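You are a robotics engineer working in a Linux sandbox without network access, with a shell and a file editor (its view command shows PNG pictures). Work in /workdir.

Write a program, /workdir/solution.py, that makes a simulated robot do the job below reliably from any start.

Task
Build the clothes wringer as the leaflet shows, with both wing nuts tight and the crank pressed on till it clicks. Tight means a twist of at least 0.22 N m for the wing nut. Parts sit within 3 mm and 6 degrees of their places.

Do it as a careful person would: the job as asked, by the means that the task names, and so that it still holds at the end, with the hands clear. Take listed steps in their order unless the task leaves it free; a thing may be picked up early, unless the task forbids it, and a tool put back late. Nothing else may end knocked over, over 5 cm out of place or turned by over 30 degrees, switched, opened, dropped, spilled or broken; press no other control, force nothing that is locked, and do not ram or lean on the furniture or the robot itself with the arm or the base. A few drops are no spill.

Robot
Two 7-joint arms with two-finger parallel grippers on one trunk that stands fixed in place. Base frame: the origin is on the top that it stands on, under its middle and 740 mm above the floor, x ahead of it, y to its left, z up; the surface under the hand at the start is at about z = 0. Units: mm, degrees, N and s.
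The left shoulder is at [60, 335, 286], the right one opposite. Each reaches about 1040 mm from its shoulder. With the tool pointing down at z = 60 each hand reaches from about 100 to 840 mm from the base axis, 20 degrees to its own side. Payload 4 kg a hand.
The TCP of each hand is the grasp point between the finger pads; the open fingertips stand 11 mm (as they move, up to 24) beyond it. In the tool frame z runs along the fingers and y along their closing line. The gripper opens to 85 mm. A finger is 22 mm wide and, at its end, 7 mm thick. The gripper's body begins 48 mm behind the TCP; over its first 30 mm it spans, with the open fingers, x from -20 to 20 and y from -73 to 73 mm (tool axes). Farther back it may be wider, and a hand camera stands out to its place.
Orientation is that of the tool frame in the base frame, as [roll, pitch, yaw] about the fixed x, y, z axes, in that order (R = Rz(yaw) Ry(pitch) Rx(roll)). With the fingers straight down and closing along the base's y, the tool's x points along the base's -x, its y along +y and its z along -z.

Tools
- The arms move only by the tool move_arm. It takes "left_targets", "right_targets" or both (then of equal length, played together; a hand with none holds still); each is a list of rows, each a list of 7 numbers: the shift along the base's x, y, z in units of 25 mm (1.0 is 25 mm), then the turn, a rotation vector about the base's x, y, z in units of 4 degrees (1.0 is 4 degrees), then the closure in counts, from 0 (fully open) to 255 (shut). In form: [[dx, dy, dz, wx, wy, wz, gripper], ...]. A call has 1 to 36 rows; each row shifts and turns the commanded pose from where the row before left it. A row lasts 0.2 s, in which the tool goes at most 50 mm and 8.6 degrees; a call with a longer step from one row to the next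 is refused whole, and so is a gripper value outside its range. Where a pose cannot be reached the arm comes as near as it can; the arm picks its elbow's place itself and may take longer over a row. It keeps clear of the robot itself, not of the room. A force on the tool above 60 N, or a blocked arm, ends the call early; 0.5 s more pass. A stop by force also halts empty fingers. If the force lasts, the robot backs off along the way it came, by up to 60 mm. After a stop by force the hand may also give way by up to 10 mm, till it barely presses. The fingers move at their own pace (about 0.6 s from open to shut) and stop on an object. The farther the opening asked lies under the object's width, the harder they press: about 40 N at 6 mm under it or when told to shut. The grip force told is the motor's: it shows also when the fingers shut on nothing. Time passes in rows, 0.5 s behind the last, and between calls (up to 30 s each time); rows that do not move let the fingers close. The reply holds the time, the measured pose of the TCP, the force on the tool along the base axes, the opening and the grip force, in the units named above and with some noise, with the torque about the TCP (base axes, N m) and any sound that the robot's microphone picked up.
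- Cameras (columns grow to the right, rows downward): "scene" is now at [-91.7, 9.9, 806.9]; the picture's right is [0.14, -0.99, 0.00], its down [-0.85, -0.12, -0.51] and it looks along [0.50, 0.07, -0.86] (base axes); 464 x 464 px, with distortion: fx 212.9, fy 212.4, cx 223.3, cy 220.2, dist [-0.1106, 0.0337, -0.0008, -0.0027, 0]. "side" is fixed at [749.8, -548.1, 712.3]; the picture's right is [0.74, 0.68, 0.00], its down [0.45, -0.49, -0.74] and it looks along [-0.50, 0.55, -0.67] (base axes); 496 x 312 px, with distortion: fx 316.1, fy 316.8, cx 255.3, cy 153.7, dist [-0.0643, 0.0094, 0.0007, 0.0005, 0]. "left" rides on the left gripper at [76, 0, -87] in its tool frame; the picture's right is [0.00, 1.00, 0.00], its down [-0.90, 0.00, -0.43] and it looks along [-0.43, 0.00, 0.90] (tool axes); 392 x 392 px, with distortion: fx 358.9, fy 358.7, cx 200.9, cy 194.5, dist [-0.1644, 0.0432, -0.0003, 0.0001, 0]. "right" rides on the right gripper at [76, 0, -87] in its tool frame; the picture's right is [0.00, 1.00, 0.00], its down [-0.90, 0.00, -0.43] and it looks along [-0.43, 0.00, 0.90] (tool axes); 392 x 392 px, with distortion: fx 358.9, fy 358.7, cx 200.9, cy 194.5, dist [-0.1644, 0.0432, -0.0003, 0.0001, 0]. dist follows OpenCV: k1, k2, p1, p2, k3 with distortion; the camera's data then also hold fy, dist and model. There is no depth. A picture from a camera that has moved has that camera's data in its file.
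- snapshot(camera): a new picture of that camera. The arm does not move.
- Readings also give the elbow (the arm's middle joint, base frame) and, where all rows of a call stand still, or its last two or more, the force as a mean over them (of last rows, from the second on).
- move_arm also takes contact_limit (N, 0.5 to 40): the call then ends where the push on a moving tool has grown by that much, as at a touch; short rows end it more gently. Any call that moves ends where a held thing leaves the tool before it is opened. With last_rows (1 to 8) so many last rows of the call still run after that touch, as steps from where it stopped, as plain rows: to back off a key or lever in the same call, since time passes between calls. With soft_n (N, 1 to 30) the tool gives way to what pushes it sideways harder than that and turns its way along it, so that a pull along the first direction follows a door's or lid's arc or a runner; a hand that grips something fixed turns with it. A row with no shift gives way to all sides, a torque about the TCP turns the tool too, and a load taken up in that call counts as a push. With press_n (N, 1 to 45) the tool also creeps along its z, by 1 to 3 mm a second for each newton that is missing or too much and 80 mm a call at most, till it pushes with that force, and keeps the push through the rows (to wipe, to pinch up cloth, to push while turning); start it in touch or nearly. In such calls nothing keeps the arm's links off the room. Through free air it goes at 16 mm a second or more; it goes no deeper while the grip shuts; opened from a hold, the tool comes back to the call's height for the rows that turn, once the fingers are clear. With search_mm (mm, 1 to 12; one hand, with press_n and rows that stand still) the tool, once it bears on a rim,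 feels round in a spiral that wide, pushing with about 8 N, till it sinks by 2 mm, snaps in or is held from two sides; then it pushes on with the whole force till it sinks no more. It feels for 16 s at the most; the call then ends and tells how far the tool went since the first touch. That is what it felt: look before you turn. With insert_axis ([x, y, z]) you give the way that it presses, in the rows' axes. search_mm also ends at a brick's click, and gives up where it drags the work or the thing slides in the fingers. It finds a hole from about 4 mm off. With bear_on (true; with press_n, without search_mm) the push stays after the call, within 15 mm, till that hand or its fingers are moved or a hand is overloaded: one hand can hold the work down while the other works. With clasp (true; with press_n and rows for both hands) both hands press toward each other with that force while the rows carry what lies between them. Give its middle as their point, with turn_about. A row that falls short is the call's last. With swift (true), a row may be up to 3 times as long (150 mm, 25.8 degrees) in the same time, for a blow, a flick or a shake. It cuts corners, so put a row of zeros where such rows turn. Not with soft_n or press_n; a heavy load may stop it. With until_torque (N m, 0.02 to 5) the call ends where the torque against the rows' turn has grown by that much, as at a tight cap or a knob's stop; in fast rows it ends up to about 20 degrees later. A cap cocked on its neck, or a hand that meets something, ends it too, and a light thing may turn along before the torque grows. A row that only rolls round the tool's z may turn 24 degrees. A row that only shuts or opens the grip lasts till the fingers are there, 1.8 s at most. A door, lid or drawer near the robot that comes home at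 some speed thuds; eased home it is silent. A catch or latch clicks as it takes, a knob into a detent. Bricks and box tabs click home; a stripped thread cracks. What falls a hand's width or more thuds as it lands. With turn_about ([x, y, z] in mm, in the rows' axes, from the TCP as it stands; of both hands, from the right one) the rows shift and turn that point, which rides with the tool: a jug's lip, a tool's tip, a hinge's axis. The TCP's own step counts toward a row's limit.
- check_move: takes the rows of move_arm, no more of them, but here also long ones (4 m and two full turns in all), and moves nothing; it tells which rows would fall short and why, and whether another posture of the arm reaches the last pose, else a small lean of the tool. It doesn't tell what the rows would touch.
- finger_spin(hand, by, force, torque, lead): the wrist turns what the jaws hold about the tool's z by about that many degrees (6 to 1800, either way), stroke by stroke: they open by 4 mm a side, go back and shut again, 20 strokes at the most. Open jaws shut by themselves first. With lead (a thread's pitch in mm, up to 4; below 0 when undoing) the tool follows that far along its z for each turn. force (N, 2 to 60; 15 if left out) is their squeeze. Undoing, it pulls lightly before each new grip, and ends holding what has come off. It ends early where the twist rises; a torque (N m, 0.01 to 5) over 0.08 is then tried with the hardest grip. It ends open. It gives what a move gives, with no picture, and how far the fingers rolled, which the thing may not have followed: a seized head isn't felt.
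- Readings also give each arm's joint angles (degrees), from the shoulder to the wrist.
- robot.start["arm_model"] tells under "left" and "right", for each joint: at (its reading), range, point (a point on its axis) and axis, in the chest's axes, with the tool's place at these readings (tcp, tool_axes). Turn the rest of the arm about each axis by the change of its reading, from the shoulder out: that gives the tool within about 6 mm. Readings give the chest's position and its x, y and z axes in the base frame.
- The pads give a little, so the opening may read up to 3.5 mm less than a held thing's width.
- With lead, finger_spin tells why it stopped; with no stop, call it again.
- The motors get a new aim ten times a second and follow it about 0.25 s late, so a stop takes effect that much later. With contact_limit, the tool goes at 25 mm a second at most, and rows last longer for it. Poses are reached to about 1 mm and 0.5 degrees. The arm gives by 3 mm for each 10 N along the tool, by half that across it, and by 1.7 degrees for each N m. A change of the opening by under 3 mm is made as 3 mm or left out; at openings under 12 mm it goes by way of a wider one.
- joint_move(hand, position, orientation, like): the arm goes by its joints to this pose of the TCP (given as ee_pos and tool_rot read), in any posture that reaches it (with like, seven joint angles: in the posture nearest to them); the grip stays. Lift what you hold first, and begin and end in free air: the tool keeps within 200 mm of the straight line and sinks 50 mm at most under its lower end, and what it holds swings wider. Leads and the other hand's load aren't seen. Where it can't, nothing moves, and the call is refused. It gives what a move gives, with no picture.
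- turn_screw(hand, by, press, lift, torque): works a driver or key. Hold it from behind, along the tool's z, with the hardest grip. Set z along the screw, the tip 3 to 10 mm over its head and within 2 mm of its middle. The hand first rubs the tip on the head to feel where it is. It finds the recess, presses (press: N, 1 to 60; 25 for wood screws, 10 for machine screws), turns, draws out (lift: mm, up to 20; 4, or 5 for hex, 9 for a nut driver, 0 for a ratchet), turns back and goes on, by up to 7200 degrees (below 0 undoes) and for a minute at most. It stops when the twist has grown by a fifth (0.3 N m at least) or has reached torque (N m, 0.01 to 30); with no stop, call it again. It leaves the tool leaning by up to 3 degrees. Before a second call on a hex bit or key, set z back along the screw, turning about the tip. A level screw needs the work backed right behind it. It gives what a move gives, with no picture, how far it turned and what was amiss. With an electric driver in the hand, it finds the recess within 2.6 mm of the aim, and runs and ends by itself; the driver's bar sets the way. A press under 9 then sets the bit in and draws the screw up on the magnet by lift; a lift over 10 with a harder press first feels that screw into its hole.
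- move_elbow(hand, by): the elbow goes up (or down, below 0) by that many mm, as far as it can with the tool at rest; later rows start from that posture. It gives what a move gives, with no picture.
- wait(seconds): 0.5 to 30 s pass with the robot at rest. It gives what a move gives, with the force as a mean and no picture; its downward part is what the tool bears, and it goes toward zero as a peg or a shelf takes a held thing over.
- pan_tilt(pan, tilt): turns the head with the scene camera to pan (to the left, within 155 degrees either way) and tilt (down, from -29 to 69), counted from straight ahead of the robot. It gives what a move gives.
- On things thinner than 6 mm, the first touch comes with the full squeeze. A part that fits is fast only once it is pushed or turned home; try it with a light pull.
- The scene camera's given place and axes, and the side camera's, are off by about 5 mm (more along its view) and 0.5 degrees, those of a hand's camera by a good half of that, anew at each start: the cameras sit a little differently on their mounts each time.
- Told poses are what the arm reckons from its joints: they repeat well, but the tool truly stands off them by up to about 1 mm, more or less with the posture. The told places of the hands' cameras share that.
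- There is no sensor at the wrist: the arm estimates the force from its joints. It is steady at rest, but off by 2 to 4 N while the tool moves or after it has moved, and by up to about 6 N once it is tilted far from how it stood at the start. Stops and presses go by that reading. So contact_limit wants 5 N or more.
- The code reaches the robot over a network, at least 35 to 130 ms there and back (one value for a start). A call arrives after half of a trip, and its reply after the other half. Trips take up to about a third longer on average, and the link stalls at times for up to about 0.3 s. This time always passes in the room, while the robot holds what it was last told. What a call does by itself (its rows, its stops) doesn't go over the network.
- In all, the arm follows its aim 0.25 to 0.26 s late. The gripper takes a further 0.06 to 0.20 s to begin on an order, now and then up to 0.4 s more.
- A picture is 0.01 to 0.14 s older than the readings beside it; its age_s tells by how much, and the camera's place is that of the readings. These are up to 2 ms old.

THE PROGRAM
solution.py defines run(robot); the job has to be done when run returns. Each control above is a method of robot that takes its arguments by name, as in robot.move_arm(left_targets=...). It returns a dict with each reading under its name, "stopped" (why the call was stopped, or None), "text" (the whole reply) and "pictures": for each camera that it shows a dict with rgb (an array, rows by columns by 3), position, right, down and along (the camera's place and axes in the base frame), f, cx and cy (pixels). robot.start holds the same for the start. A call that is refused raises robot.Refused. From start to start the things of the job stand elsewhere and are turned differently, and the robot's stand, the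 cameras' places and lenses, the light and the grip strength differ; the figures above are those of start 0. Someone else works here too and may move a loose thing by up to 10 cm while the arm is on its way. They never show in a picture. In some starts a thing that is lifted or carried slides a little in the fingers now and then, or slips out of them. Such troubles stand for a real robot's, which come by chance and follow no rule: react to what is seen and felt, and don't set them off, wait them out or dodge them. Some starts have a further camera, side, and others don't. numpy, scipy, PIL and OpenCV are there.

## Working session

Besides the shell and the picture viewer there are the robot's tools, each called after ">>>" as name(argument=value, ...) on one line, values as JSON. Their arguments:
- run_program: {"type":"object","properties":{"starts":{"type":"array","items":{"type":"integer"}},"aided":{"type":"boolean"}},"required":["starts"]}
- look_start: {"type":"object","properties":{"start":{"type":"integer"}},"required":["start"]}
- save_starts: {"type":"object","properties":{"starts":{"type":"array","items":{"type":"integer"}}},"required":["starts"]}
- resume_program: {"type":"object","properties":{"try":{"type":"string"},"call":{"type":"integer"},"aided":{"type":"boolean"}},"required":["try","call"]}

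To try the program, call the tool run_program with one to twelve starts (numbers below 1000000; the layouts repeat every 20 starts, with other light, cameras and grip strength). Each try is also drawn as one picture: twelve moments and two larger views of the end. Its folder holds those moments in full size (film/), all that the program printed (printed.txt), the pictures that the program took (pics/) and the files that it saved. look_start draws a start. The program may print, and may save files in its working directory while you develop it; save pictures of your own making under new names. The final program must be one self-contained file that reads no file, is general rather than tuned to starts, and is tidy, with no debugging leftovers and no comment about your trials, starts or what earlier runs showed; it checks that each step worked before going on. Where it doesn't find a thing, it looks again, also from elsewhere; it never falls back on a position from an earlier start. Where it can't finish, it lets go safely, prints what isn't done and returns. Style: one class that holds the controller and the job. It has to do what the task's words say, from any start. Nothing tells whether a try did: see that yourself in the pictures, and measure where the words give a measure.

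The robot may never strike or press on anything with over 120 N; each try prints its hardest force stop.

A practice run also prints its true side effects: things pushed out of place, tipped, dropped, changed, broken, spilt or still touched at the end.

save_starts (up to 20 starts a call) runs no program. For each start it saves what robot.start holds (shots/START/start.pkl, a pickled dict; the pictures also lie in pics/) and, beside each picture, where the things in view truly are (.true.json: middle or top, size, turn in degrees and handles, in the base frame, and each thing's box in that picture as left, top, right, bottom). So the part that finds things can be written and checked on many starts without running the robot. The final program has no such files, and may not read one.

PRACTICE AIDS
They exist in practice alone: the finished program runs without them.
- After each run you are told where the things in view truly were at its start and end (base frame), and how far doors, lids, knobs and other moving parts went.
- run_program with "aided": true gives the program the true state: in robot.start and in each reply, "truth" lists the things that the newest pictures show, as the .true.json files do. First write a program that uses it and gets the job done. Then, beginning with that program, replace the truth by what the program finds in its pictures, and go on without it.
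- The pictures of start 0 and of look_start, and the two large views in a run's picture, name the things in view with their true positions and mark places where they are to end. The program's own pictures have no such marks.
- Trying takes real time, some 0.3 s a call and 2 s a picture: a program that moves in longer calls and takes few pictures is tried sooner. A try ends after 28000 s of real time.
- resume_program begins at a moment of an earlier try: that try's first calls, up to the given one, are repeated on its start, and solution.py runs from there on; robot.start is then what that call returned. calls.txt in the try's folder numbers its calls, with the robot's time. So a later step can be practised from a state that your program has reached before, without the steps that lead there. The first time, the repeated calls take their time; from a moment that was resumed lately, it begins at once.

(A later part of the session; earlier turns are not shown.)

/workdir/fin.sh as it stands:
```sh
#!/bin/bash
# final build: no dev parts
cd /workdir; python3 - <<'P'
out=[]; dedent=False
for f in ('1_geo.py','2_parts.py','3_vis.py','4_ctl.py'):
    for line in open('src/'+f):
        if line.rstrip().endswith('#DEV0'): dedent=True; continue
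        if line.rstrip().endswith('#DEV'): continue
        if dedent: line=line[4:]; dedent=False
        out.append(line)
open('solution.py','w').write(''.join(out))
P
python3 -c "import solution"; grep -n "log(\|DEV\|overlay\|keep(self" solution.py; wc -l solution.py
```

View /workdir/runs/048_start601/film.png

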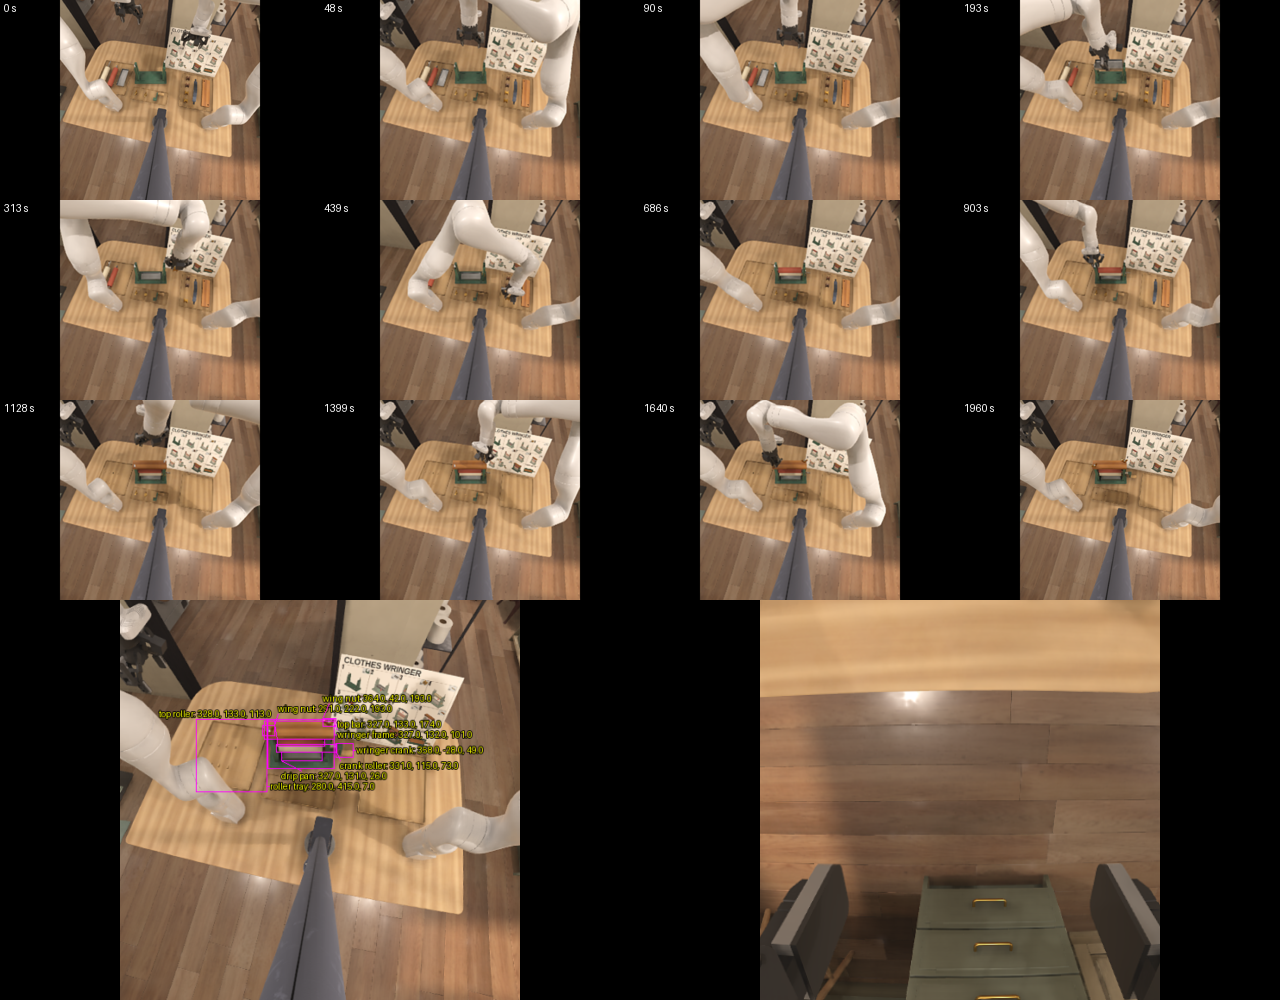

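```bash
cd /workdir; ./fin.sh; awk 'length>120' solution.py; python3 -m pyflakes solution.py 2>&1 | head; rm -rf src_049; cp -r src src_049; cp solution.py src_049/final.py; md5sum solution.py; diff src_046/final.py solution.py; ls runs | grep -E "start6[0-9][0-9]$"
```

```text
650:    red, green, blue = np.moveaxis(np.log(rgb + 4), -1, 0)
1707 solution.py
python3.13: No module named pyflakes
bc076227b6a36729ac462bbfbc0b2a67  solution.py
427a428,435
> def swung(arm, angles):
>     """How the joints have moved the tool since the readings of the arm's model, in the chest's axes."""
>     pose = np.eye(4)
>     for point, axis, angle in zip(np.array(arm["point"]), arm["axis"], angles - np.array(arm["at"])):
>         pose = pose @ shift(*point) @ turn(axis, angle) @ shift(*-point)
>     return pose
> 
> 
464c472
<     bend = np.degrees(np.arccos((np.cos(pitch) * out + np.sin(pitch) * Z) @ pose[:3, 2]))
---
>     bend = np.degrees(np.arccos(np.clip((np.cos(pitch) * out + np.sin(pitch) * Z) @ pose[:3, 2], -1, 1)))
900a909
>         self.arms, self.offsets = robot.start["arm_model"], dict.fromkeys(SIDE, np.zeros(7))
917a927,931
>     def true_pose(self, hand, told, angles, offsets):
>         """Where the tool is, given its told pose and by how much the joints stand off their readings."""
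>         chest, arm = shift(*self.state["chest position"]), self.arms[hand]
>         return chest @ swung(arm, angles + offsets) @ inv(chest @ swung(arm, angles)) @ told
> 
920,922c934,936
<         pose = shift(*self.state[hand + "_ee_pos"])
<         pose[:3, :3] = Rotation.from_euler("xyz", self.state[hand + "_tool_rot"], degrees=True).as_matrix()
<         return pose
---
>         told = shift(*self.state[hand + "_ee_pos"])
>         told[:3, :3] = Rotation.from_euler("xyz", self.state[hand + "_tool_rot"], degrees=True).as_matrix()
>         return self.true_pose(hand, told, self.state[hand + "_joint angles"], self.offsets[hand])
1032,1038c1046,1054
<         picture = self.robot.snapshot(camera=self.hand)["pictures"][self.hand]
<         if self.hand not in self.table:
<             self.table[self.hand] = commonest_tint(picture["rgb"])
<         tool = camera_of(picture) @ inv(self.told[self.hand])
<         self.latest[self.hand] = make_view(picture, tool, self.mount[self.hand], self.reading("opening"),
<                                            self.table[self.hand])
<         return self.latest[self.hand]
---
>         hand = self.hand
>         picture = self.robot.snapshot(camera=hand)["pictures"][hand]
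>         if hand not in self.table:
>             self.table[hand] = commonest_tint(picture["rgb"])
>         posture = hand, camera_of(picture) @ inv(self.told[hand]), self.reading("joint angles")
>         self.latest[hand] = make_view(picture, self.true_pose(*posture, self.offsets[hand]), self.mount[hand],
>                                       self.reading("opening"), self.table[hand])
>         self.latest[hand].posture = posture
>         return self.latest[hand]
1072,1075c1088,1094
<         """Finds the camera's true place on the hand, and the frame's pose as this hand sees it, from three sides."""
<         views = []
<         for yaw in 90 * SIDE[self.hand] * np.array([1, 2, 3]):
<             self.travel(tool_at([*(frame[:2, 3] - 45 * turn(Z, yaw)[:2, 0]), 300], yaw))
---
>         """Finds the camera's true place on the hand, the offsets of the arm's joints, and the frame's pose as this
>         hand sees it, from pictures with the tool aslant and upright."""
>         hand, quarter, views = self.hand, 90 * SIDE[self.hand], []
>         aslant = [shift(*frame[:2, 3], 60) @ turn(axis, 24) @ overhead(340 * Z, quarter) for axis in (X, Y, -X, -Y)]
>         upright = [tool_at([*(frame[:2, 3] - 45 * turn(Z, yaw)[:2, 0]), 300], yaw) for yaw in quarter * np.arange(1, 4)]
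>         for tool in [tool for tool in aslant if strain(hand, tool) < 0.9 and self.room(tool, 85) > 28] + upright:
>             self.travel(tool)
1078c1097
<         bare = [SimpleNamespace(**{**vars(view), "blockers": []}) for view in views]
---
>         bare = [SimpleNamespace(**{**vars(view), "blockers": []}) for view in views[-3:]]
1081c1100,1101
<             return self.told[self.hand] @ nudge(numbers[3:]), about(frame, [*numbers[:2], 0, 0, 0, numbers[2]])
---
>             return (self.told[hand] @ nudge(numbers[3:9]), np.r_[0, numbers[9:], 0],
>                     about(frame, [*numbers[:2], 0, 0, 0, numbers[2]]))
1084,1085c1104,1105
<             mount, pose = unpack(numbers)
<             return ([(view, view.tool @ mount, FRAME, pose, ()) for view in views]
---
>             mount, offsets, pose = unpack(numbers)
>             return ([(view, self.true_pose(*view.posture, offsets) @ mount, FRAME, pose, ()) for view in views]
1088,1089c1108,1109
<         found = fit(scene, [6, 6, 3, 2, 2.5, 3.5, 0.2, 0.2, 0.2], reaches=(20, 16, 12, 8, 6, 4, 3, 2, 2))
<         require(min(agreement(view, FRAME, pose, others) for view, _, _, pose, others in scene(found)[:3]) > 0.35,
---
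>         found = fit(scene, [6, 6, 3, 2, 2.5, 3.5, *[0.2] * 8], reaches=(20, 16, 12, 8, 6, 4, 3, 2, 2))
>         require(min(agreement(view, FRAME, unpack(found)[2]) for view in views) > 0.35,
1091c1111,1112
<         self.mount[self.hand], self.frames[self.hand] = unpack(found)
---
>         self.mount[hand], self.offsets[hand], self.frames[hand] = unpack(found)
>         self.aim = self.tool()
1127c1148
<                 view.camera = view.tool @ self.mount[hand]
---
>                 view.camera = self.true_pose(*view.posture, self.offsets[hand]) @ self.mount[hand]
1609c1630,1631
<         """Takes the step's part in a hold that it can be fitted with, laying it out afresh where it lies awkwardly."""
---
>         """Takes the step's part in a hold that it can be fitted with, laying it out afresh where it lies awkwardly.
>         Of two, one that is already on the frame goes first."""
1610a1633
>         things = [thing for thing in things if self.on_frame(thing.middle)] or things
1645c1668
<         for self.attempt in range(12):
---
>         for self.attempt in range(15):
048_start601
```

>>> run_program(starts=[600,603,607,612,614,616,618,619,621,625,628,630])

```text
start 600: the program ran to its end; ended at 2106 s after 1010 calls; force stops 0; side effects: none; picture: runs/049_start600/film.png
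truly, at the start (base frame, mm): wringer frame middle [385.0, 102.0, 101.0], turned -4.0 degrees; drip pan middle [280.0, 293.0, 15.0], turned 0.0 degrees; bearing block middle [187.0, -205.0, 15.0], turned -90.0 degrees; pressure block middle [311.0, -205.0, 18.0], turned -90.0 degrees; bearing block middle [249.0, -205.0, 15.0], turned -90.0 degrees; pressure block middle [358.0, -180.0, 18.0], turned 85.0 degrees; crank roller middle [280.0, 441.0, 24.0], turned -90.0 degrees; top roller middle [265.0, 371.0, 24.0], turned -90.0 degrees; leaf spring middle [280.0, -269.0, 13.0], turned 0.0 degrees; top bar middle [280.0, -351.0, 12.0], turned 0.0 degrees; wing nut middle [177.0, 160.0, 16.0], turned 0.0 degrees; wing nut middle [177.0, 88.0, 16.0], turned 0.0 degrees; wringer crank middle [178.0, -9.0, 17.0], turned 0.0 degrees; wringer leaflet middle [535.0, -220.0, 133.0], turned -90.0 degrees; roller tray middle [280.0, 365.0, 7.0], turned -90.0 degrees; wringer tray middle [280.0, -285.0, 7.0], turned -90.0 degrees
truly, at the end (base frame, mm): wringer frame middle [385.0, 102.0, 101.0], turned -4.0 degrees; drip pan middle [386.0, 101.0, 26.0], turned 176.0 degrees; bearing block middle [291.0, 108.0, 56.0], turned -4.0 degrees; pressure block middle [291.0, 108.0, 132.0], turned 176.0 degrees; bearing block middle [480.0, 94.0, 56.0], turned -4.0 degrees; pressure block middle [480.0, 95.0, 132.0], turned 176.0 degrees; crank roller middle [404.0, 101.0, 73.0], turned -94.0 degrees; top roller middle [386.0, 102.0, 112.0], turned 86.0 degrees; leaf spring middle [386.0, 101.0, 154.0], turned -4.0 degrees; top bar middle [385.0, 102.0, 174.0], turned 176.0 degrees; wing nut middle [289.0, 90.0, 193.0], turned -54.0 degrees; wing nut middle [481.0, 113.0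, 193.0], turned 131.0 degrees; wringer crank middle [548.0, 91.0, 49.0], turned 87.0 degrees; roller tray middle [280.0, 365.0, 7.0], turned -90.0 degrees; wringer tray middle [280.0, -285.0, 7.0], turned -90.0 degrees
bearing block: it is not where it seemed to be
The wringer is built.

start 603: the program ran to its end; ended at 2038 s after 957 calls; force stops 0; side effects: none; picture: runs/049_start603/film.png
truly, at the start (base frame, mm): wringer frame middle [343.0, 42.0, 101.0], turned -97.0 degrees; drip pan middle [280.0, 293.0, 15.0], turned 0.0 degrees; bearing block middle [187.0, -205.0, 15.0], turned -90.0 degrees; pressure block middle [317.0, -191.0, 18.0], turned -95.0 degrees; bearing block middle [249.0, -205.0, 15.0], turned -90.0 degrees; pressure block middle [373.0, -205.0, 18.0], turned -90.0 degrees; crank roller middle [280.0, 441.0, 24.0], turned -90.0 degrees; top roller middle [265.0, 371.0, 24.0], turned -90.0 degrees; leaf spring middle [280.0, -269.0, 13.0], turned 0.0 degrees; top bar middle [280.0, -351.0, 12.0], turned 0.0 degrees; wing nut middle [197.0, 155.0, 16.0], turned -3.0 degrees; wing nut middle [156.0, 70.0, 13.0], turned 175.0 degrees; wringer crank middle [188.0, -14.0, 17.0], turned -4.0 degrees; wringer leaflet middle [535.0, -220.0, 133.0], turned -90.0 degrees; wringer tray middle [280.0, -285.0, 7.0], turned -90.0 degrees; roller tray middle [280.0, 365.0, 7.0], turned -90.0 degrees
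truly, at the end (base frame, mm): wringer frame middle [343.0, 42.0, 101.0], turned -97.0 degrees; drip pan middle [344.0, 41.0, 26.0], turned 83.0 degrees; bearing block middle [355.0, 136.0, 56.0], turned -97.0 degrees; pressure block middle [331.0, -53.0, 132.0], turned -97.0 degrees; bearing block middle [330.0, -52.0, 56.0], turned -97.0 degrees; pressure block middle [355.0, 135.0, 132.0], turned 83.0 degrees; crank roller middle [341.0, 24.0, 73.0], turned 172.0 degrees; top roller middle [343.0, 42.0, 112.0], turned -8.0 degrees; leaf spring middle [344.0, 41.0, 154.0], turned -98.0 degrees; top bar middle [344.0, 43.0, 174.0], turned 83.0 degrees; wing nut middle [349.0, -55.0, 193.0], turned -71.0 degrees; wing nut middle [338.0, 138.0, 193.0], turned -170.0 degrees; wringer crank middle [321.0, -120.0, 49.0], turned 171.0 degrees; roller tray middle [280.0, 365.0, 7.0], turned -90.0 degrees; wringer tray middle [280.0, -285.0, 7.0], turned -90.0 degrees
The wringer is built.

start 607: the program ran to its end; ended at 1918 s after 890 calls; force stops 0; side effects: none; picture: runs/049_start607/film.png
truly, at the start (base frame, mm): wringer frame middle [371.0, 28.0, 101.0], turned -85.0 degrees; drip pan middle [330.0, 243.0, 15.0], turned 0.0 degrees; bearing block middle [237.0, -255.0, 15.0], turned -90.0 degrees; pressure block middle [351.0, -233.0, 18.0], turned 29.0 degrees; bearing block middle [299.0, -255.0, 15.0], turned -90.0 degrees; pressure block middle [446.0, -270.0, 18.0], turned -142.0 degrees; crank roller middle [330.0, 391.0, 24.0], turned -90.0 degrees; top roller middle [315.0, 321.0, 24.0], turned -90.0 degrees; leaf spring middle [330.0, -319.0, 13.0], turned 0.0 degrees; top bar middle [330.0, -401.0, 12.0], turned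 0.0 degrees; wing nut middle [227.0, 110.0, 16.0], turned 0.0 degrees; wing nut middle [227.0, 38.0, 16.0], turned 0.0 degrees; wringer crank middle [228.0, -59.0, 17.0], turned 0.0 degrees; wringer leaflet middle [585.0, -270.0, 133.0], turned -90.0 degrees; crank tray middle [227.0, 10.0, 8.0], turned -90.0 degrees; wringer tray middle [330.0, -335.0, 7.0], turned -90.0 degrees
truly, at the end (base frame, mm): wringer frame middle [371.0, 28.0, 101.0], turned -85.0 degrees; drip pan middle [371.0, 29.0, 26.0], turned 96.0 degrees; bearing block middle [380.0, -66.0, 56.0], turned 95.0 degrees; pressure block middle [362.0, 123.0, 132.0], turned -85.0 degrees; bearing block middle [362.0, 122.0, 56.0], turned -85.0 degrees; pressure block middle [380.0, -66.0, 132.0], turned -85.0 degrees; crank roller middle [369.0, 45.0, 73.0], turned 5.0 degrees; top roller middle [370.0, 29.0, 112.0], turned 5.0 degrees; leaf spring middle [371.0, 28.0, 155.0], turned 95.0 degrees; top bar middle [370.0, 29.0, 174.0], turned 95.0 degrees; wing nut middle [397.0, -65.0, 193.0], turned -85.0 degrees; wing nut middle [344.0, 121.0, 193.0], turned 25.0 degrees; wringer crank middle [357.0, 190.0, 49.0], turned 5.0 degrees; wringer tray middle [330.0, -335.0, 7.0], turned -90.0 degrees; roller tray middle [330.0, 315.0, 7.0], turned -90.0 degrees
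The wringer is built.

start 612: the program ran to its end; ended at 2094 s after 1007 calls; force stops 0; side effects: none; picture: runs/049_start612/film.png
truly, at the start (base frame, mm): wringer frame middle [424.0, 120.0, 101.0], turned -167.0 degrees; drip pan middle [330.0, 293.0, 15.0], turned 0.0 degrees; bearing block middle [237.0, -205.0, 15.0], turned -90.0 degrees; pressure block middle [361.0, -205.0, 18.0], turned -90.0 degrees; bearing block middle [303.0, -186.0, 15.0], turned -154.0 degrees; pressure block middle [423.0, -205.0, 18.0], turned -90.0 degrees; crank roller middle [330.0, 441.0, 24.0], turned -90.0 degrees; top roller middle [315.0, 371.0, 24.0], turned -90.0 degrees; leaf spring middle [330.0, -269.0, 13.0], turned 0.0 degrees; top bar middle [330.0, -351.0, 12.0], turned 0.0 degrees; wing nut middle [227.0, 160.0, 16.0], turned 0.0 degrees; wing nut middle [203.0, 85.0, 13.0], turned -162.0 degrees; wringer crank middle [228.0, -9.0, 17.0], turned 0.0 degrees; roller tray middle [330.0, 365.0, 7.0], turned -90.0 degrees; wringer leaflet middle [589.0, -205.0, 133.0], turned -91.0 degrees; wringer tray middle [330.0, -285.0, 7.0], turned -90.0 degrees
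truly, at the end (base frame, mm): wringer frame middle [424.0, 120.0, 101.0], turned -167.0 degrees; drip pan middle [425.0, 120.0, 26.0], turned -167.0 degrees; bearing block middle [332.0, 98.0, 56.0], turned -167.0 degrees; pressure block middle [332.0, 98.0, 132.0], turned 13.0 degrees; bearing block middle [517.0, 141.0, 56.0], turned 13.0 degrees; pressure block middle [517.0, 142.0, 132.0], turned 13.0 degrees; crank roller middle [442.0, 124.0, 73.0], turned -77.0 degrees; top roller middle [425.0, 121.0, 112.0], turned -77.0 degrees; leaf spring middle [424.0, 119.0, 154.0], turned 13.0 degrees; top bar middle [424.0, 120.0, 174.0], turned -167.0 degrees; wing nut middle [512.0, 159.0, 193.0], turned -56.0 degrees; wing nut middle [336.0, 81.0, 193.0], turned 172.0 degrees; wringer crank middle [584.0, 157.0, 49.0], turned -79.0 degrees; roller tray middle [330.0, 365.0, 7.0], turned -90.0 degrees; wringer tray middle [330.0, -285.0, 7.0], turned -90.0 degrees
pressure block: it slipped out of the fingers
The wringer is built.

start 614: the program ran to its end; ended at 2362 s after 1149 calls; force stops 0; side effects: none; picture: runs/049_start614/film.png
truly, at the start (base frame, mm): wringer frame middle [396.0, 21.0, 101.0], turned -94.0 degrees; drip pan middle [330.0, 243.0, 15.0], turned 0.0 degrees; bearing block middle [237.0, -255.0, 15.0], turned -90.0 degrees; pressure block middle [361.0, -255.0, 18.0], turned -90.0 degrees; bearing block middle [299.0, -255.0, 15.0], turned -90.0 degrees; pressure block middle [450.0, -240.0, 18.0], turned 170.0 degrees; crank roller middle [330.0, 391.0, 24.0], turned -90.0 degrees; top roller middle [315.0, 321.0, 24.0], turned -90.0 degrees; leaf spring middle [330.0, -319.0, 13.0], turned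 0.0 degrees; top bar middle [330.0, -401.0, 12.0], turned 0.0 degrees; wing nut middle [227.0, 110.0, 16.0], turned 0.0 degrees; wing nut middle [227.0, 38.0, 16.0], turned 0.0 degrees; wringer crank middle [228.0, -59.0, 17.0], turned 0.0 degrees; wringer leaflet middle [591.0, -283.0, 133.0], turned -92.0 degrees; wringer tray middle [330.0, -335.0, 7.0], turned -90.0 degrees; crank tray middle [227.0, 10.0, 8.0], turned -90.0 degrees
truly, at the end (base frame, mm): wringer frame middle [396.0, 21.0, 101.0], turned -94.0 degrees; drip pan middle [397.0, 22.0, 26.0], turned 86.0 degrees; bearing block middle [389.0, -73.0, 56.0], turned 86.0 degrees; pressure block middle [389.0, -73.0, 132.0], turned 86.0 degrees; bearing block middle [403.0, 115.0, 56.0], turned -94.0 degrees; pressure block middle [403.0, 117.0, 132.0], turned -94.0 degrees; crank roller middle [397.0, 39.0, 73.0], turned -5.0 degrees; top roller middle [395.0, 21.0, 112.0], turned -5.0 degrees; leaf spring middle [396.0, 24.0, 154.0], turned 86.0 degrees; top bar middle [395.0, 22.0, 174.0], turned 86.0 degrees; wing nut middle [406.0, -75.0, 193.0], turned -99.0 degrees; wing nut middle [385.0, 117.0, 193.0], turned 18.0 degrees; wringer crank middle [409.0, 184.0, 49.0], turned 170.0 degrees; wringer tray middle [330.0, -335.0, 7.0], turned -90.0 degrees; roller tray middle [330.0, 315.0, 7.0], turned -90.0 degrees
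drip pan: it does not sit in its place
drip pan: it slipped out of the fingers
bearing block: it slipped out of the fingers
The wringer is built.

start 616: the program ran to its end; ended at 2078 s after 999 calls; force stops 0; side effects: none; picture: runs/049_start616/film.png
truly, at the start (base frame, mm): wringer frame middle [361.0, -64.0, 101.0], turned -94.0 degrees; drip pan middle [330.0, 193.0, 15.0], turned 0.0 degrees; bearing block middle [237.0, -305.0, 15.0], turned -90.0 degrees; pressure block middle [361.0, -305.0, 18.0], turned -90.0 degrees; bearing block middle [299.0, -305.0, 15.0], turned -90.0 degrees; pressure block middle [405.0, -320.0, 18.0], turned 51.0 degrees; crank roller middle [330.0, 341.0, 24.0], turned -90.0 degrees; top roller middle [315.0, 271.0, 24.0], turned -90.0 degrees; leaf spring middle [330.0, -369.0, 13.0], turned 0.0 degrees; top bar middle [330.0, -451.0, 12.0], turned 0.0 degrees; wing nut middle [227.0, 60.0, 16.0], turned 0.0 degrees; wing nut middle [165.0, -6.0, 9.0], turned 51.0 degrees; wringer crank middle [228.0, -109.0, 17.0], turned 0.0 degrees; wringer leaflet middle [585.0, -320.0, 133.0], turned -90.0 degrees; wringer tray middle [330.0, -385.0, 7.0], turned -90.0 degrees; crank tray middle [227.0, -40.0, 8.0], turned -90.0 degrees
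truly, at the end (base frame, mm): wringer frame middle [361.0, -64.0, 101.0], turned -94.0 degrees; drip pan middle [361.0, -65.0, 26.0], turned 86.0 degrees; bearing block middle [354.0, -158.0, 56.0], turned 86.0 degrees; pressure block middle [354.0, -158.0, 132.0], turned 86.0 degrees; bearing block middle [369.0, 31.0, 56.0], turned -94.0 degrees; pressure block middle [369.0, 32.0, 132.0], turned 86.0 degrees; crank roller middle [362.0, -46.0, 73.0], turned -5.0 degrees; top roller middle [361.0, -61.0, 112.0], turned -5.0 degrees; leaf spring middle [361.0, -63.0, 154.0], turned 85.0 degrees; top bar middle [361.0, -63.0, 174.0], turned 85.0 degrees; wing nut middle [350.0, 32.0, 193.0], turned 8.0 degrees; wing nut middle [371.0, -160.0, 193.0], turned 97.0 degrees; wringer crank middle [374.0, 99.0, 49.0], turned 176.0 degrees; wringer tray middle [330.0, -385.0, 7.0], turned -90.0 degrees; roller tray middle [330.0, 265.0, 7.0], turned -90.0 degrees; wringer leaflet middle [585.0, -320.0, 133.0], turned -90.0 degrees
drip pan: it does not sit in its place
The wringer is built.

start 618: the program ran to its end; ended at 2073 s after 1002 calls; force stops 0; side effects: none; picture: runs/049_start618/film.png
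truly, at the start (base frame, mm): wringer frame middle [378.0, 22.0, 101.0], turned -87.0 degrees; drip pan middle [330.0, 243.0, 15.0], turned 0.0 degrees; bearing block middle [237.0, -255.0, 15.0], turned -90.0 degrees; pressure block middle [361.0, -255.0, 18.0], turned -90.0 degrees; bearing block middle [299.0, -255.0, 15.0], turned -90.0 degrees; pressure block middle [439.0, -241.0, 18.0], turned 70.0 degrees; crank roller middle [330.0, 391.0, 24.0], turned -90.0 degrees; top roller middle [315.0, 321.0, 24.0], turned -90.0 degrees; leaf spring middle [330.0, -319.0, 13.0], turned 0.0 degrees; top bar middle [330.0, -401.0, 12.0], turned 0.0 degrees; wing nut middle [227.0, 110.0, 16.0], turned 0.0 degrees; wing nut middle [210.0, 21.0, 13.0], turned -136.0 degrees; wringer crank middle [228.0, -59.0, 17.0], turned 0.0 degrees; wringer leaflet middle [585.0, -270.0, 133.0], turned -90.0 degrees; wringer tray middle [330.0, -335.0, 7.0], turned -90.0 degrees; crank tray middle [227.0, 10.0, 8.0], turned -90.0 degrees
truly, at the end (base frame, mm): wringer frame middle [378.0, 22.0, 101.0], turned -87.0 degrees; drip pan middle [379.0, 22.0, 26.0], turned 93.0 degrees; bearing block middle [383.0, -72.0, 56.0], turned 93.0 degrees; pressure block middle [383.0, -72.0, 132.0], turned 93.0 degrees; bearing block middle [374.0, 117.0, 56.0], turned -87.0 degrees; pressure block middle [374.0, 117.0, 132.0], turned -87.0 degrees; crank roller middle [377.0, 40.0, 73.0], turned 2.0 degrees; top roller middle [377.0, 23.0, 112.0], turned 3.0 degrees; leaf spring middle [379.0, 22.0, 154.0], turned 93.0 degrees; top bar middle [379.0, 21.0, 174.0], turned 93.0 degrees; wing nut middle [355.0, 116.0, 193.0], turned 19.0 degrees; wing nut middle [401.0, -72.0, 193.0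], turned -74.0 degrees; wringer crank middle [371.0, 185.0, 49.0], turned 178.0 degrees; wringer tray middle [330.0, -335.0, 7.0], turned -90.0 degrees; roller tray middle [330.0, 315.0, 7.0], turned -90.0 degrees
drip pan: it slipped out of the fingers
The wringer is built.

start 619: the program ran to its end; ended at 1915 s after 936 calls; force stops 0; side effects: none; picture: runs/049_start619/film.png
truly, at the start (base frame, mm): wringer frame middle [388.0, -16.0, 101.0], turned -102.0 degrees; drip pan middle [330.0, 243.0, 15.0], turned 0.0 degrees; bearing block middle [237.0, -255.0, 15.0], turned -90.0 degrees; pressure block middle [361.0, -255.0, 18.0], turned -90.0 degrees; bearing block middle [295.0, -231.0, 15.0], turned 83.0 degrees; pressure block middle [423.0, -255.0, 18.0], turned -90.0 degrees; crank roller middle [330.0, 391.0, 24.0], turned -90.0 degrees; top roller middle [315.0, 321.0, 24.0], turned -90.0 degrees; leaf spring middle [330.0, -319.0, 13.0], turned 0.0 degrees; top bar middle [330.0, -401.0, 12.0], turned 0.0 degrees; wing nut middle [227.0, 110.0, 16.0], turned 0.0 degrees; wing nut middle [258.0, 17.0, 13.0], turned 90.0 degrees; wringer crank middle [228.0, -59.0, 17.0], turned 0.0 degrees; wringer leaflet middle [585.0, -270.0, 133.0], turned -90.0 degrees; roller tray middle [330.0, 315.0, 7.0], turned -90.0 degrees; wringer tray middle [330.0, -335.0, 7.0], turned -90.0 degrees
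truly, at the end (base frame, mm): wringer frame middle [388.0, -16.0, 101.0], turned -102.0 degrees; drip pan middle [388.0, -15.0, 26.0], turned 78.0 degrees; bearing block middle [369.0, -109.0, 56.0], turned 79.0 degrees; pressure block middle [369.0, -109.0, 132.0], turned 78.0 degrees; bearing block middle [408.0, 76.0, 56.0], turned 78.0 degrees; pressure block middle [407.0, 77.0, 132.0], turned 78.0 degrees; crank roller middle [391.0, 1.0, 73.0], turned -12.0 degrees; top roller middle [387.0, -14.0, 112.0], turned -12.0 degrees; leaf spring middle [389.0, -15.0, 154.0], turned 79.0 degrees; top bar middle [388.0, -15.0, 174.0], turned 78.0 degrees; wing nut middle [389.0, 80.0, 193.0], turned -81.0 degrees; wing nut middle [386.0, -113.0, 193.0], turned 96.0 degrees; wringer crank middle [420.0, 143.0, 49.0], turned 176.0 degrees; wringer tray middle [330.0, -335.0, 7.0], turned -90.0 degrees; roller tray middle [330.0, 315.0, 7.0], turned -90.0 degrees
The wringer is built.

start 621: the program ran to its end; ended at 2566 s after 1197 calls; force stops 0; side effects: none; picture: runs/049_start621/film.png
truly, at the start (base frame, mm): wringer frame middle [327.0, 132.0, 101.0], turned 101.0 degrees; drip pan middle [280.0, 343.0, 15.0], turned 0.0 degrees; bearing block middle [187.0, -155.0, 15.0], turned -90.0 degrees; pressure block middle [311.0, -155.0, 18.0], turned -90.0 degrees; bearing block middle [249.0, -155.0, 15.0], turned -90.0 degrees; pressure block middle [373.0, -155.0, 18.0], turned -90.0 degrees; crank roller middle [280.0, 491.0, 24.0], turned -90.0 degrees; top roller middle [265.0, 421.0, 24.0], turned -90.0 degrees; leaf spring middle [280.0, -219.0, 13.0], turned 0.0 degrees; top bar middle [280.0, -301.0, 12.0],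 turned 0.0 degrees; wing nut middle [177.0, 210.0, 16.0], turned 0.0 degrees; wing nut middle [177.0, 138.0, 16.0], turned 0.0 degrees; wringer crank middle [178.0, 41.0, 17.0], turned 0.0 degrees; wringer leaflet middle [538.0, -166.0, 133.0], turned -91.0 degrees; roller tray middle [280.0, 415.0, 7.0], turned -90.0 degrees; wringer tray middle [280.0, -235.0, 7.0], turned -90.0 degrees
truly, at the end (base frame, mm): wringer frame middle [327.0, 132.0, 101.0], turned 101.0 degrees; drip pan middle [328.0, 132.0, 26.0], turned 101.0 degrees; bearing block middle [308.0, 225.0, 56.0], turned -79.0 degrees; pressure block middle [346.0, 38.0, 133.0], turned -79.0 degrees; bearing block middle [345.0, 39.0, 56.0], turned -79.0 degrees; pressure block middle [309.0, 224.0, 132.0], turned -79.0 degrees; crank roller middle [331.0, 114.0, 73.0], turned -169.0 degrees; top roller middle [328.0, 132.0, 113.0], turned 11.0 degrees; leaf spring middle [328.0, 130.0, 155.0], turned 102.0 degrees; top bar middle [327.0, 133.0, 174.0], turned -79.0 degrees; wing nut middle [291.0, 222.0, 193.0], turned -55.0 degrees; wing nut middle [364.0, 42.0, 193.0], turned -76.0 degrees; wringer crank middle [358.0, -29.0, 49.0], turned -169.0 degrees; roller tray middle [280.0, 415.0, 7.0], turned -90.0 degrees
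drip pan: it slipped out of the fingers
drip pan: it slipped out of the fingers
drip pan: it does not sit in its place
pressure block: it is no longer where it was
The wringer is built.

start 625: the program ran to its end; ended at 2123 s after 1008 calls; force stops 0; side effects: none; picture: runs/049_start625/film.png
truly, at the start (base frame, mm): wringer frame middle [349.0, 118.0, 101.0], turned -92.0 degrees; drip pan middle [280.0, 343.0, 15.0], turned 0.0 degrees; bearing block middle [187.0, -155.0, 15.0], turned -90.0 degrees; pressure block middle [294.0, -150.0, 18.0], turned 51.0 degrees; bearing block middle [249.0, -155.0, 15.0], turned -90.0 degrees; pressure block middle [346.0, -172.0, 18.0], turned -55.0 degrees; crank roller middle [280.0, 491.0, 24.0], turned -90.0 degrees; top roller middle [265.0, 421.0, 24.0], turned -90.0 degrees; leaf spring middle [280.0, -219.0, 13.0], turned 0.0 degrees; top bar middle [280.0, -301.0, 12.0], turned 0.0 degrees; wing nut middle [186.0, 200.0, 16.0], turned 2.0 degrees; wing nut middle [200.0, 141.0, 13.0], turned -74.0 degrees; wringer crank middle [193.0, 31.0, 17.0], turned 2.0 degrees; wringer leaflet middle [545.0, -155.0, 133.0], turned -90.0 degrees; wringer tray middle [280.0, -235.0, 7.0], turned -90.0 degrees; roller tray middle [280.0, 415.0, 7.0], turned -90.0 degrees
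truly, at the end (base frame, mm): wringer frame middle [349.0, 118.0, 101.0], turned -92.0 degrees; drip pan middle [349.0, 118.0, 26.0], turned 88.0 degrees; bearing block middle [352.0, 213.0, 56.0], turned -92.0 degrees; pressure block middle [345.0, 23.0, 132.0], turned 88.0 degrees; bearing block middle [345.0, 23.0, 56.0], turned -92.0 degrees; pressure block middle [352.0, 213.0, 132.0], turned -92.0 degrees; crank roller middle [348.0, 101.0, 73.0], turned 178.0 degrees; top roller middle [350.0, 117.0, 113.0], turned -2.0 degrees; leaf spring middle [348.0, 118.0, 155.0], turned -92.0 degrees; top bar middle [349.0, 119.0, 174.0], turned -92.0 degrees; wing nut middle [363.0, 22.0, 193.0], turned -56.0 degrees; wing nut middle [334.0, 213.0, 193.0], turned 44.0 degrees; wringer crank middle [341.0, -44.0, 49.0], turned 177.0 degrees; roller tray middle [280.0, 415.0, 7.0], turned -90.0 degrees
drip pan: it does not sit in its place
The wringer is built.

start 628: the program ran to its end; ended at 2720 s after 1270 calls; force stops 0; side effects: none; picture: runs/049_start628/film.png
truly, at the start (base frame, mm): wringer frame middle [331.0, -4.0, 101.0], turned -82.0 degrees; drip pan middle [280.0, 243.0, 15.0], turned 0.0 degrees; bearing block middle [187.0, -255.0, 15.0], turned -90.0 degrees; pressure block middle [311.0, -255.0, 18.0], turned -90.0 degrees; bearing block middle [249.0, -255.0, 15.0], turned -90.0 degrees; pressure block middle [394.0, -270.0, 18.0], turned 87.0 degrees; crank roller middle [280.0, 391.0, 24.0], turned -90.0 degrees; top roller middle [265.0, 321.0, 24.0], turned -90.0 degrees; leaf spring middle [280.0, -319.0, 13.0], turned 0.0 degrees; top bar middle [280.0, -401.0, 12.0], turned 0.0 degrees; wing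 nut middle [177.0, 110.0, 16.0], turned 0.0 degrees; wing nut middle [177.0, 38.0, 16.0], turned 0.0 degrees; wringer crank middle [178.0, -59.0, 17.0], turned 0.0 degrees; wringer leaflet middle [537.0, -287.0, 133.0], turned -91.0 degrees; wringer tray middle [280.0, -335.0, 7.0], turned -90.0 degrees; roller tray middle [280.0, 315.0, 7.0], turned -90.0 degrees
truly, at the end (base frame, mm): wringer frame middle [331.0, -4.0, 101.0], turned -82.0 degrees; drip pan middle [331.0, -3.0, 26.0], turned 98.0 degrees; bearing block middle [344.0, -98.0, 56.0], turned 98.0 degrees; pressure block middle [344.0, -99.0, 132.0], turned -82.0 degrees; bearing block middle [318.0, 90.0, 56.0], turned 98.0 degrees; pressure block middle [318.0, 89.0, 132.0], turned -82.0 degrees; crank roller middle [334.0, -22.0, 73.0], turned -172.0 degrees; top roller middle [331.0, -4.0, 112.0], turned 8.0 degrees; leaf spring middle [330.0, -5.0, 155.0], turned 98.0 degrees; top bar middle [330.0, -5.0, 174.0], turned 98.0 degrees; wing nut middle [300.0, 87.0, 193.0], turned -44.0 degrees; wing nut middle [362.0, -96.0, 193.0], turned -71.0 degrees; wringer crank middle [352.0, -166.0, 49.0], turned -173.0 degrees; wringer tray middle [280.0, -335.0, 7.0], turned -90.0 degrees; roller tray middle [280.0, 315.0, 7.0], turned -90.0 degrees; wringer leaflet middle [537.0, -287.0, 133.0], turned -91.0 degrees
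drip pan: it is no longer where it was
bearing block: it slipped out of the fingers
pressure block: it slipped out of the fingers
pressure block: it slipped out of the fingers
The wringer is built.

start 630: the program ran to its end; ended at 1953 s after 944 calls; force stops 0; side effects: none; picture: runs/049_start630/film.png
truly, at the start (base frame, mm): wringer frame middle [324.0, -6.0, 101.0], turned -89.0 degrees; drip pan middle [280.0, 193.0, 15.0], turned 0.0 degrees; bearing block middle [190.0, -311.0, 15.0], turned -90.0 degrees; pressure block middle [314.0, -312.0, 18.0], turned -90.0 degrees; bearing block middle [252.0, -311.0, 15.0], turned -90.0 degrees; pressure block middle [390.0, -333.0, 18.0], turned 14.0 degrees; crank roller middle [280.0, 341.0, 24.0], turned -90.0 degrees; top roller middle [265.0, 271.0, 24.0], turned -90.0 degrees; leaf spring middle [283.0, -375.0, 13.0], turned 0.0 degrees; top bar middle [282.0, -457.0, 12.0], turned 0.0 degrees; wing nut middle [181.0, 47.0, 16.0], turned 1.0 degrees; wing nut middle [147.0, -32.0, 13.0], turned 178.0 degrees; wringer crank middle [185.0, -122.0, 17.0], turned 1.0 degrees; wringer leaflet middle [535.0, -320.0, 133.0], turned -90.0 degrees; wringer tray middle [282.0, -391.0, 7.0], turned -90.0 degrees; crank tray middle [182.0, -53.0, 8.0], turned -89.0 degrees
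truly, at the end (base frame, mm): wringer frame middle [324.0, -6.0, 101.0], turned -89.0 degrees; drip pan middle [325.0, -6.0, 26.0], turned 91.0 degrees; bearing block middle [322.0, 89.0, 56.0], turned -89.0 degrees; pressure block middle [323.0, 89.0, 132.0], turned -89.0 degrees; bearing block middle [325.0, -101.0, 56.0], turned 91.0 degrees; pressure block middle [325.0, -101.0, 132.0], turned 91.0 degrees; crank roller middle [324.0, -24.0, 73.0], turned -180.0 degrees; top roller middle [324.0, -5.0, 112.0], turned 1.0 degrees; leaf spring middle [325.0, -6.0, 154.0], turned 91.0 degrees; top bar middle [324.0, -6.0, 174.0], turned 91.0 degrees; wing nut middle [343.0, -101.0, 193.0], turned -90.0 degrees; wing nut middle [305.0, 88.0, 193.0], turned -64.0 degrees; wringer crank middle [325.0, -169.0, 49.0], turned 179.0 degrees; wringer tray middle [282.0, -391.0, 7.0], turned -90.0 degrees; wringer leaflet middle [535.0, -320.0, 133.0], turned -90.0 degrees; roller tray middle [280.0, 266.0, 7.0], turned -90.0 degrees
The wringer is built.
```

```bash
cd /workdir; md5sum solution.py src_049/final.py; cat dev/judge.py; cat > dev/e049.txt <<'E'
600: 385 102 -4; 386 101 26 176; 291 108 56 -4; 291 108 132 176; 480 94 56 -4; 480 95 132 176; 404 101 73 -94; 386 102 112 86; 386 101 154 -4; 385 102 174 176; 289 90 193 -54; 481 113 193 131; 548 91 49 87
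603: 343 42 -97; 344 41 26 83; 355 136 56 -97; 331 -53 132 -97; 330 -52 56 -97; 355 135 132 83; 341 24 73 172; 343 42 112 -8; 344 41 154 -98; 344 43 174 83; 349 -55 193 -71; 338 138 193 -170; 321 -120 49 171
607: 371 28 -85; 371 29 26 96; 380 -66 56 95; 362 123 132 -85; 362 122 56 -85; 380 -66 132 -85; 369 45 73 5; 370 29 112 5; 371 28 155 95; 370 29 174 95; 397 -65 193 -85; 344 121 193 25; 357 190 49 5
612: 424 120 -167; 425 120 26 -167; 332 98 56 -167; 332 98 132 13; 517 141 56 13; 517 142 132 13; 442 124 73 -77; 425 121 112 -77; 424 119 154 13; 424 120 174 -167; 512 159 193 -56; 336 81 193 172; 584 157 49 -79
614: 396 21 -94; 397 22 26 86; 389 -73 56 86; 389 -73 132 86; 403 115 56 -94; 403 117 132 -94; 397 39 73 -5; 395 21 112 -5; 396 24 154 86; 395 22 174 86; 406 -75 193 -99; 385 117 193 18; 409 184 49 170
616: 361 -64 -94; 361 -65 26 86; 354 -158 56 86; 354 -158 132 86; 369 31 56 -94; 369 32 132 86; 362 -46 73 -5; 361 -61 112 -5; 361 -63 154 85; 361 -63 174 85; 350 32 193 8; 371 -160 193 97; 374 99 49 176
618: 378 22 -87; 379 22 26 93; 383 -72 56 93; 383 -72 132 93; 374 117 56 -87; 374 117 132 -87; 377 40 73 2; 377 23 112 3; 379 22 154 93; 379 21 174 93; 355 116 193 19; 401 -72 193 -74; 371 185 49 178
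619: 388 -16 -102; 388 -15 26 78; 369 -109 56 79; 369 -109 132 78; 408 76 56 78; 407 77 132 78; 391 1 73 -12; 387 -14 112 -12; 389 -15 154 79; 388 -15 174 78; 389 80 193 -81; 386 -113 193 96; 420 143 49 176
621: 327 132 101; 328 132 26 101; 308 225 56 -79; 346 38 133 -79; 345 39 56 -79; 309 224 132 -79; 331 114 73 -169; 328 132 113 11; 328 130 155 102; 327 133 174 -79; 291 222 193 -55; 364 42 193 -76; 358 -29 49 -169
625: 349 118 -92; 349 118 26 88; 352 213 56 -92; 345 23 132 88; 345 23 56 -92; 352 213 132 -92; 348 101 73 178; 350 117 113 -2; 348 118 155 -92; 349 119 174 -92; 363 22 193 -56; 334 213 193 44; 341 -44 49 177
628: 331 -4 -82; 331 -3 26 98; 344 -98 56 98; 344 -99 132 -82; 318 90 56 98; 318 89 132 -82; 334 -22 73 -172; 331 -4 112 8; 330 -5 155 98; 330 -5 174 98; 300 87 193 -44; 362 -96 193 -71; 352 -166 49 -173
630: 324 -6 -89; 325 -6 26 91; 322 89 56 -89; 323 89 132 -89; 325 -101 56 91; 325 -101 132 91; 324 -24 73 -180; 324 -5 112 1; 325 -6 154 91; 324 -6 174 91; 343 -101 193 -90; 305 88 193 -64; 325 -169 49 179
E
python3 dev/judge.py dev/e049.txt
```

```text
bc076227b6a36729ac462bbfbc0b2a67  solution.py
bc076227b6a36729ac462bbfbc0b2a67  src_049/final.py
# usage: judge.py file ; lines: start frame(x y yaw) then parts x y z yaw separated by ';' in truth order
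import sys, numpy as np
names=['pan','bear','pres','bear','pres','croll','troll','spring','bar','nut','nut','crank']
for line in open(sys.argv[1]):
    if not line.strip(): continue
    s,rest=line.split(':'); rows=[list(map(float,r.split())) for r in rest.split(';')]
    fx,fy,fyaw=rows[0]; P=np.array(rows[1:])
    # frame pose from its own rounded truth, refined with the nuts (they sit on the studs)
    def loc(yaw,c):
        a=np.radians(yaw); R=np.array([[np.cos(a),np.sin(a)],[-np.sin(a),np.cos(a)]]); return (P[:,:2]-c)@R.T
    d=P[9,:2]-P[10,:2]; yaw=np.degrees(np.arctan2(d[1],d[0]))-np.degrees(np.arctan2(36,190)); yaw=fyaw+((yaw-fyaw+90)%180-90)
    c=(np.array([fx,fy])+P[9,:2]+P[10,:2])/3
    L=loc(yaw,c); L*=np.sign(L[11,0])
    want={'pan':(0,0,26),'bear':(95,0,56),'pres':(95,0,132),'croll':(18,0,73),'troll':(0,0,112.5),'spring':(0,0,154.5),'bar':(0,0,174),'nut':(95,18,193),'crank':(163.2,0,49)}
    out=[]
    for n,l,p in zip(names,L,P):
        w=np.array(want[n],float)
        if n in('bear','pres','nut'): w[:2]*=np.sign(l[0])
        e=np.r_[l,p[2]]-w; out.append((n,np.linalg.norm(e),e))
    worst=max(out,key=lambda o:o[1])
    print(s,'worst %s %.1f'%worst[:2],'| crank',np.round(out[-1][2],1),'croll',np.round(out[5][2],1),'troll',np.round(out[6][2],1),'pan',np.round(out[0][2],1),'crank yaw',round((P[11,3]-yaw-90+90)%180-90))
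600 worst spring 1.3 | crank [0.1 0.4 0. ] croll [1.  0.6 0. ] troll [ 1.   0.4 -0.5] pan [ 1.  -0.6  0. ] crank yaw 1
603 worst bar 1.5 | crank [-0.  -1.1  0. ] croll [-0.2 -0.   0. ] troll [-0.3 -0.4 -0.5] pan [0.6 0.7 0. ] crank yaw -2
607 worst troll 1.3 | crank [-0.6 -1.   0. ] croll [-0.9  0.1  0. ] troll [ 1.1  0.6 -0.5] pan [ 1.  -0.4  0. ] crank yaw 0
612 worst troll 1.5 | crank [ 1.  -0.4  0. ] croll [ 0.4 -0.2  0. ] troll [ 1.2  0.7 -0.5] pan [ 1.  -0.2  0. ] crank yaw -2
614 worst spring 3.1 | crank [ 0.3 -0.5  0. ] croll [0.  0.1 0. ] troll [-0.1  0.7 -0.5] pan [ 1.1 -1.3  0. ] crank yaw -6
616 worst troll 3.1 | crank [ 0.3 -0.5  0. ] croll [0.  0.1 0. ] troll [ 3.  -0.1 -0.5] pan [-1.  -0.4  0. ] crank yaw 0
618 worst crank 1.6 | crank [-0.1 -1.6  0. ] croll [0.  0.1 0. ] troll [ 1.1  0.9 -0.5] pan [-0.1 -1.   0. ] crank yaw -5
619 worst troll 2.5 | crank [-0.6  0.4  0. ] croll [-0.4  0.2  0. ] troll [ 2.2  1.1 -0.5] pan [ 1.4 -0.1  0. ] crank yaw 8
621 worst spring 2.2 | crank [ 0.7 -1.6  0. ] croll [0.4 0.1 0. ] troll [0.1 0.7 0.5] pan [0.1 0.7 0. ] crank yaw 0
625 worst crank 2.2 | crank [-1.4 -1.8  0. ] croll [-1.3 -0.1  0. ] troll [0.6 1.4 0.5] pan [-0.3  0.3  0. ] crank yaw -1
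628 worst crank 1.7 | crank [-0.2 -1.7  0. ] croll [-0.1  0.5  0. ] troll [-0.3  0.  -0.5] pan [-1.3  0.2  0. ] crank yaw -1
630 worst troll 1.4 | crank [-0.5 -0.8  0. ] croll [-0.3 -0.2  0. ] troll [-1.3  0.  -0.5] pan [-0.3  1.   0. ] crank yaw -2
```

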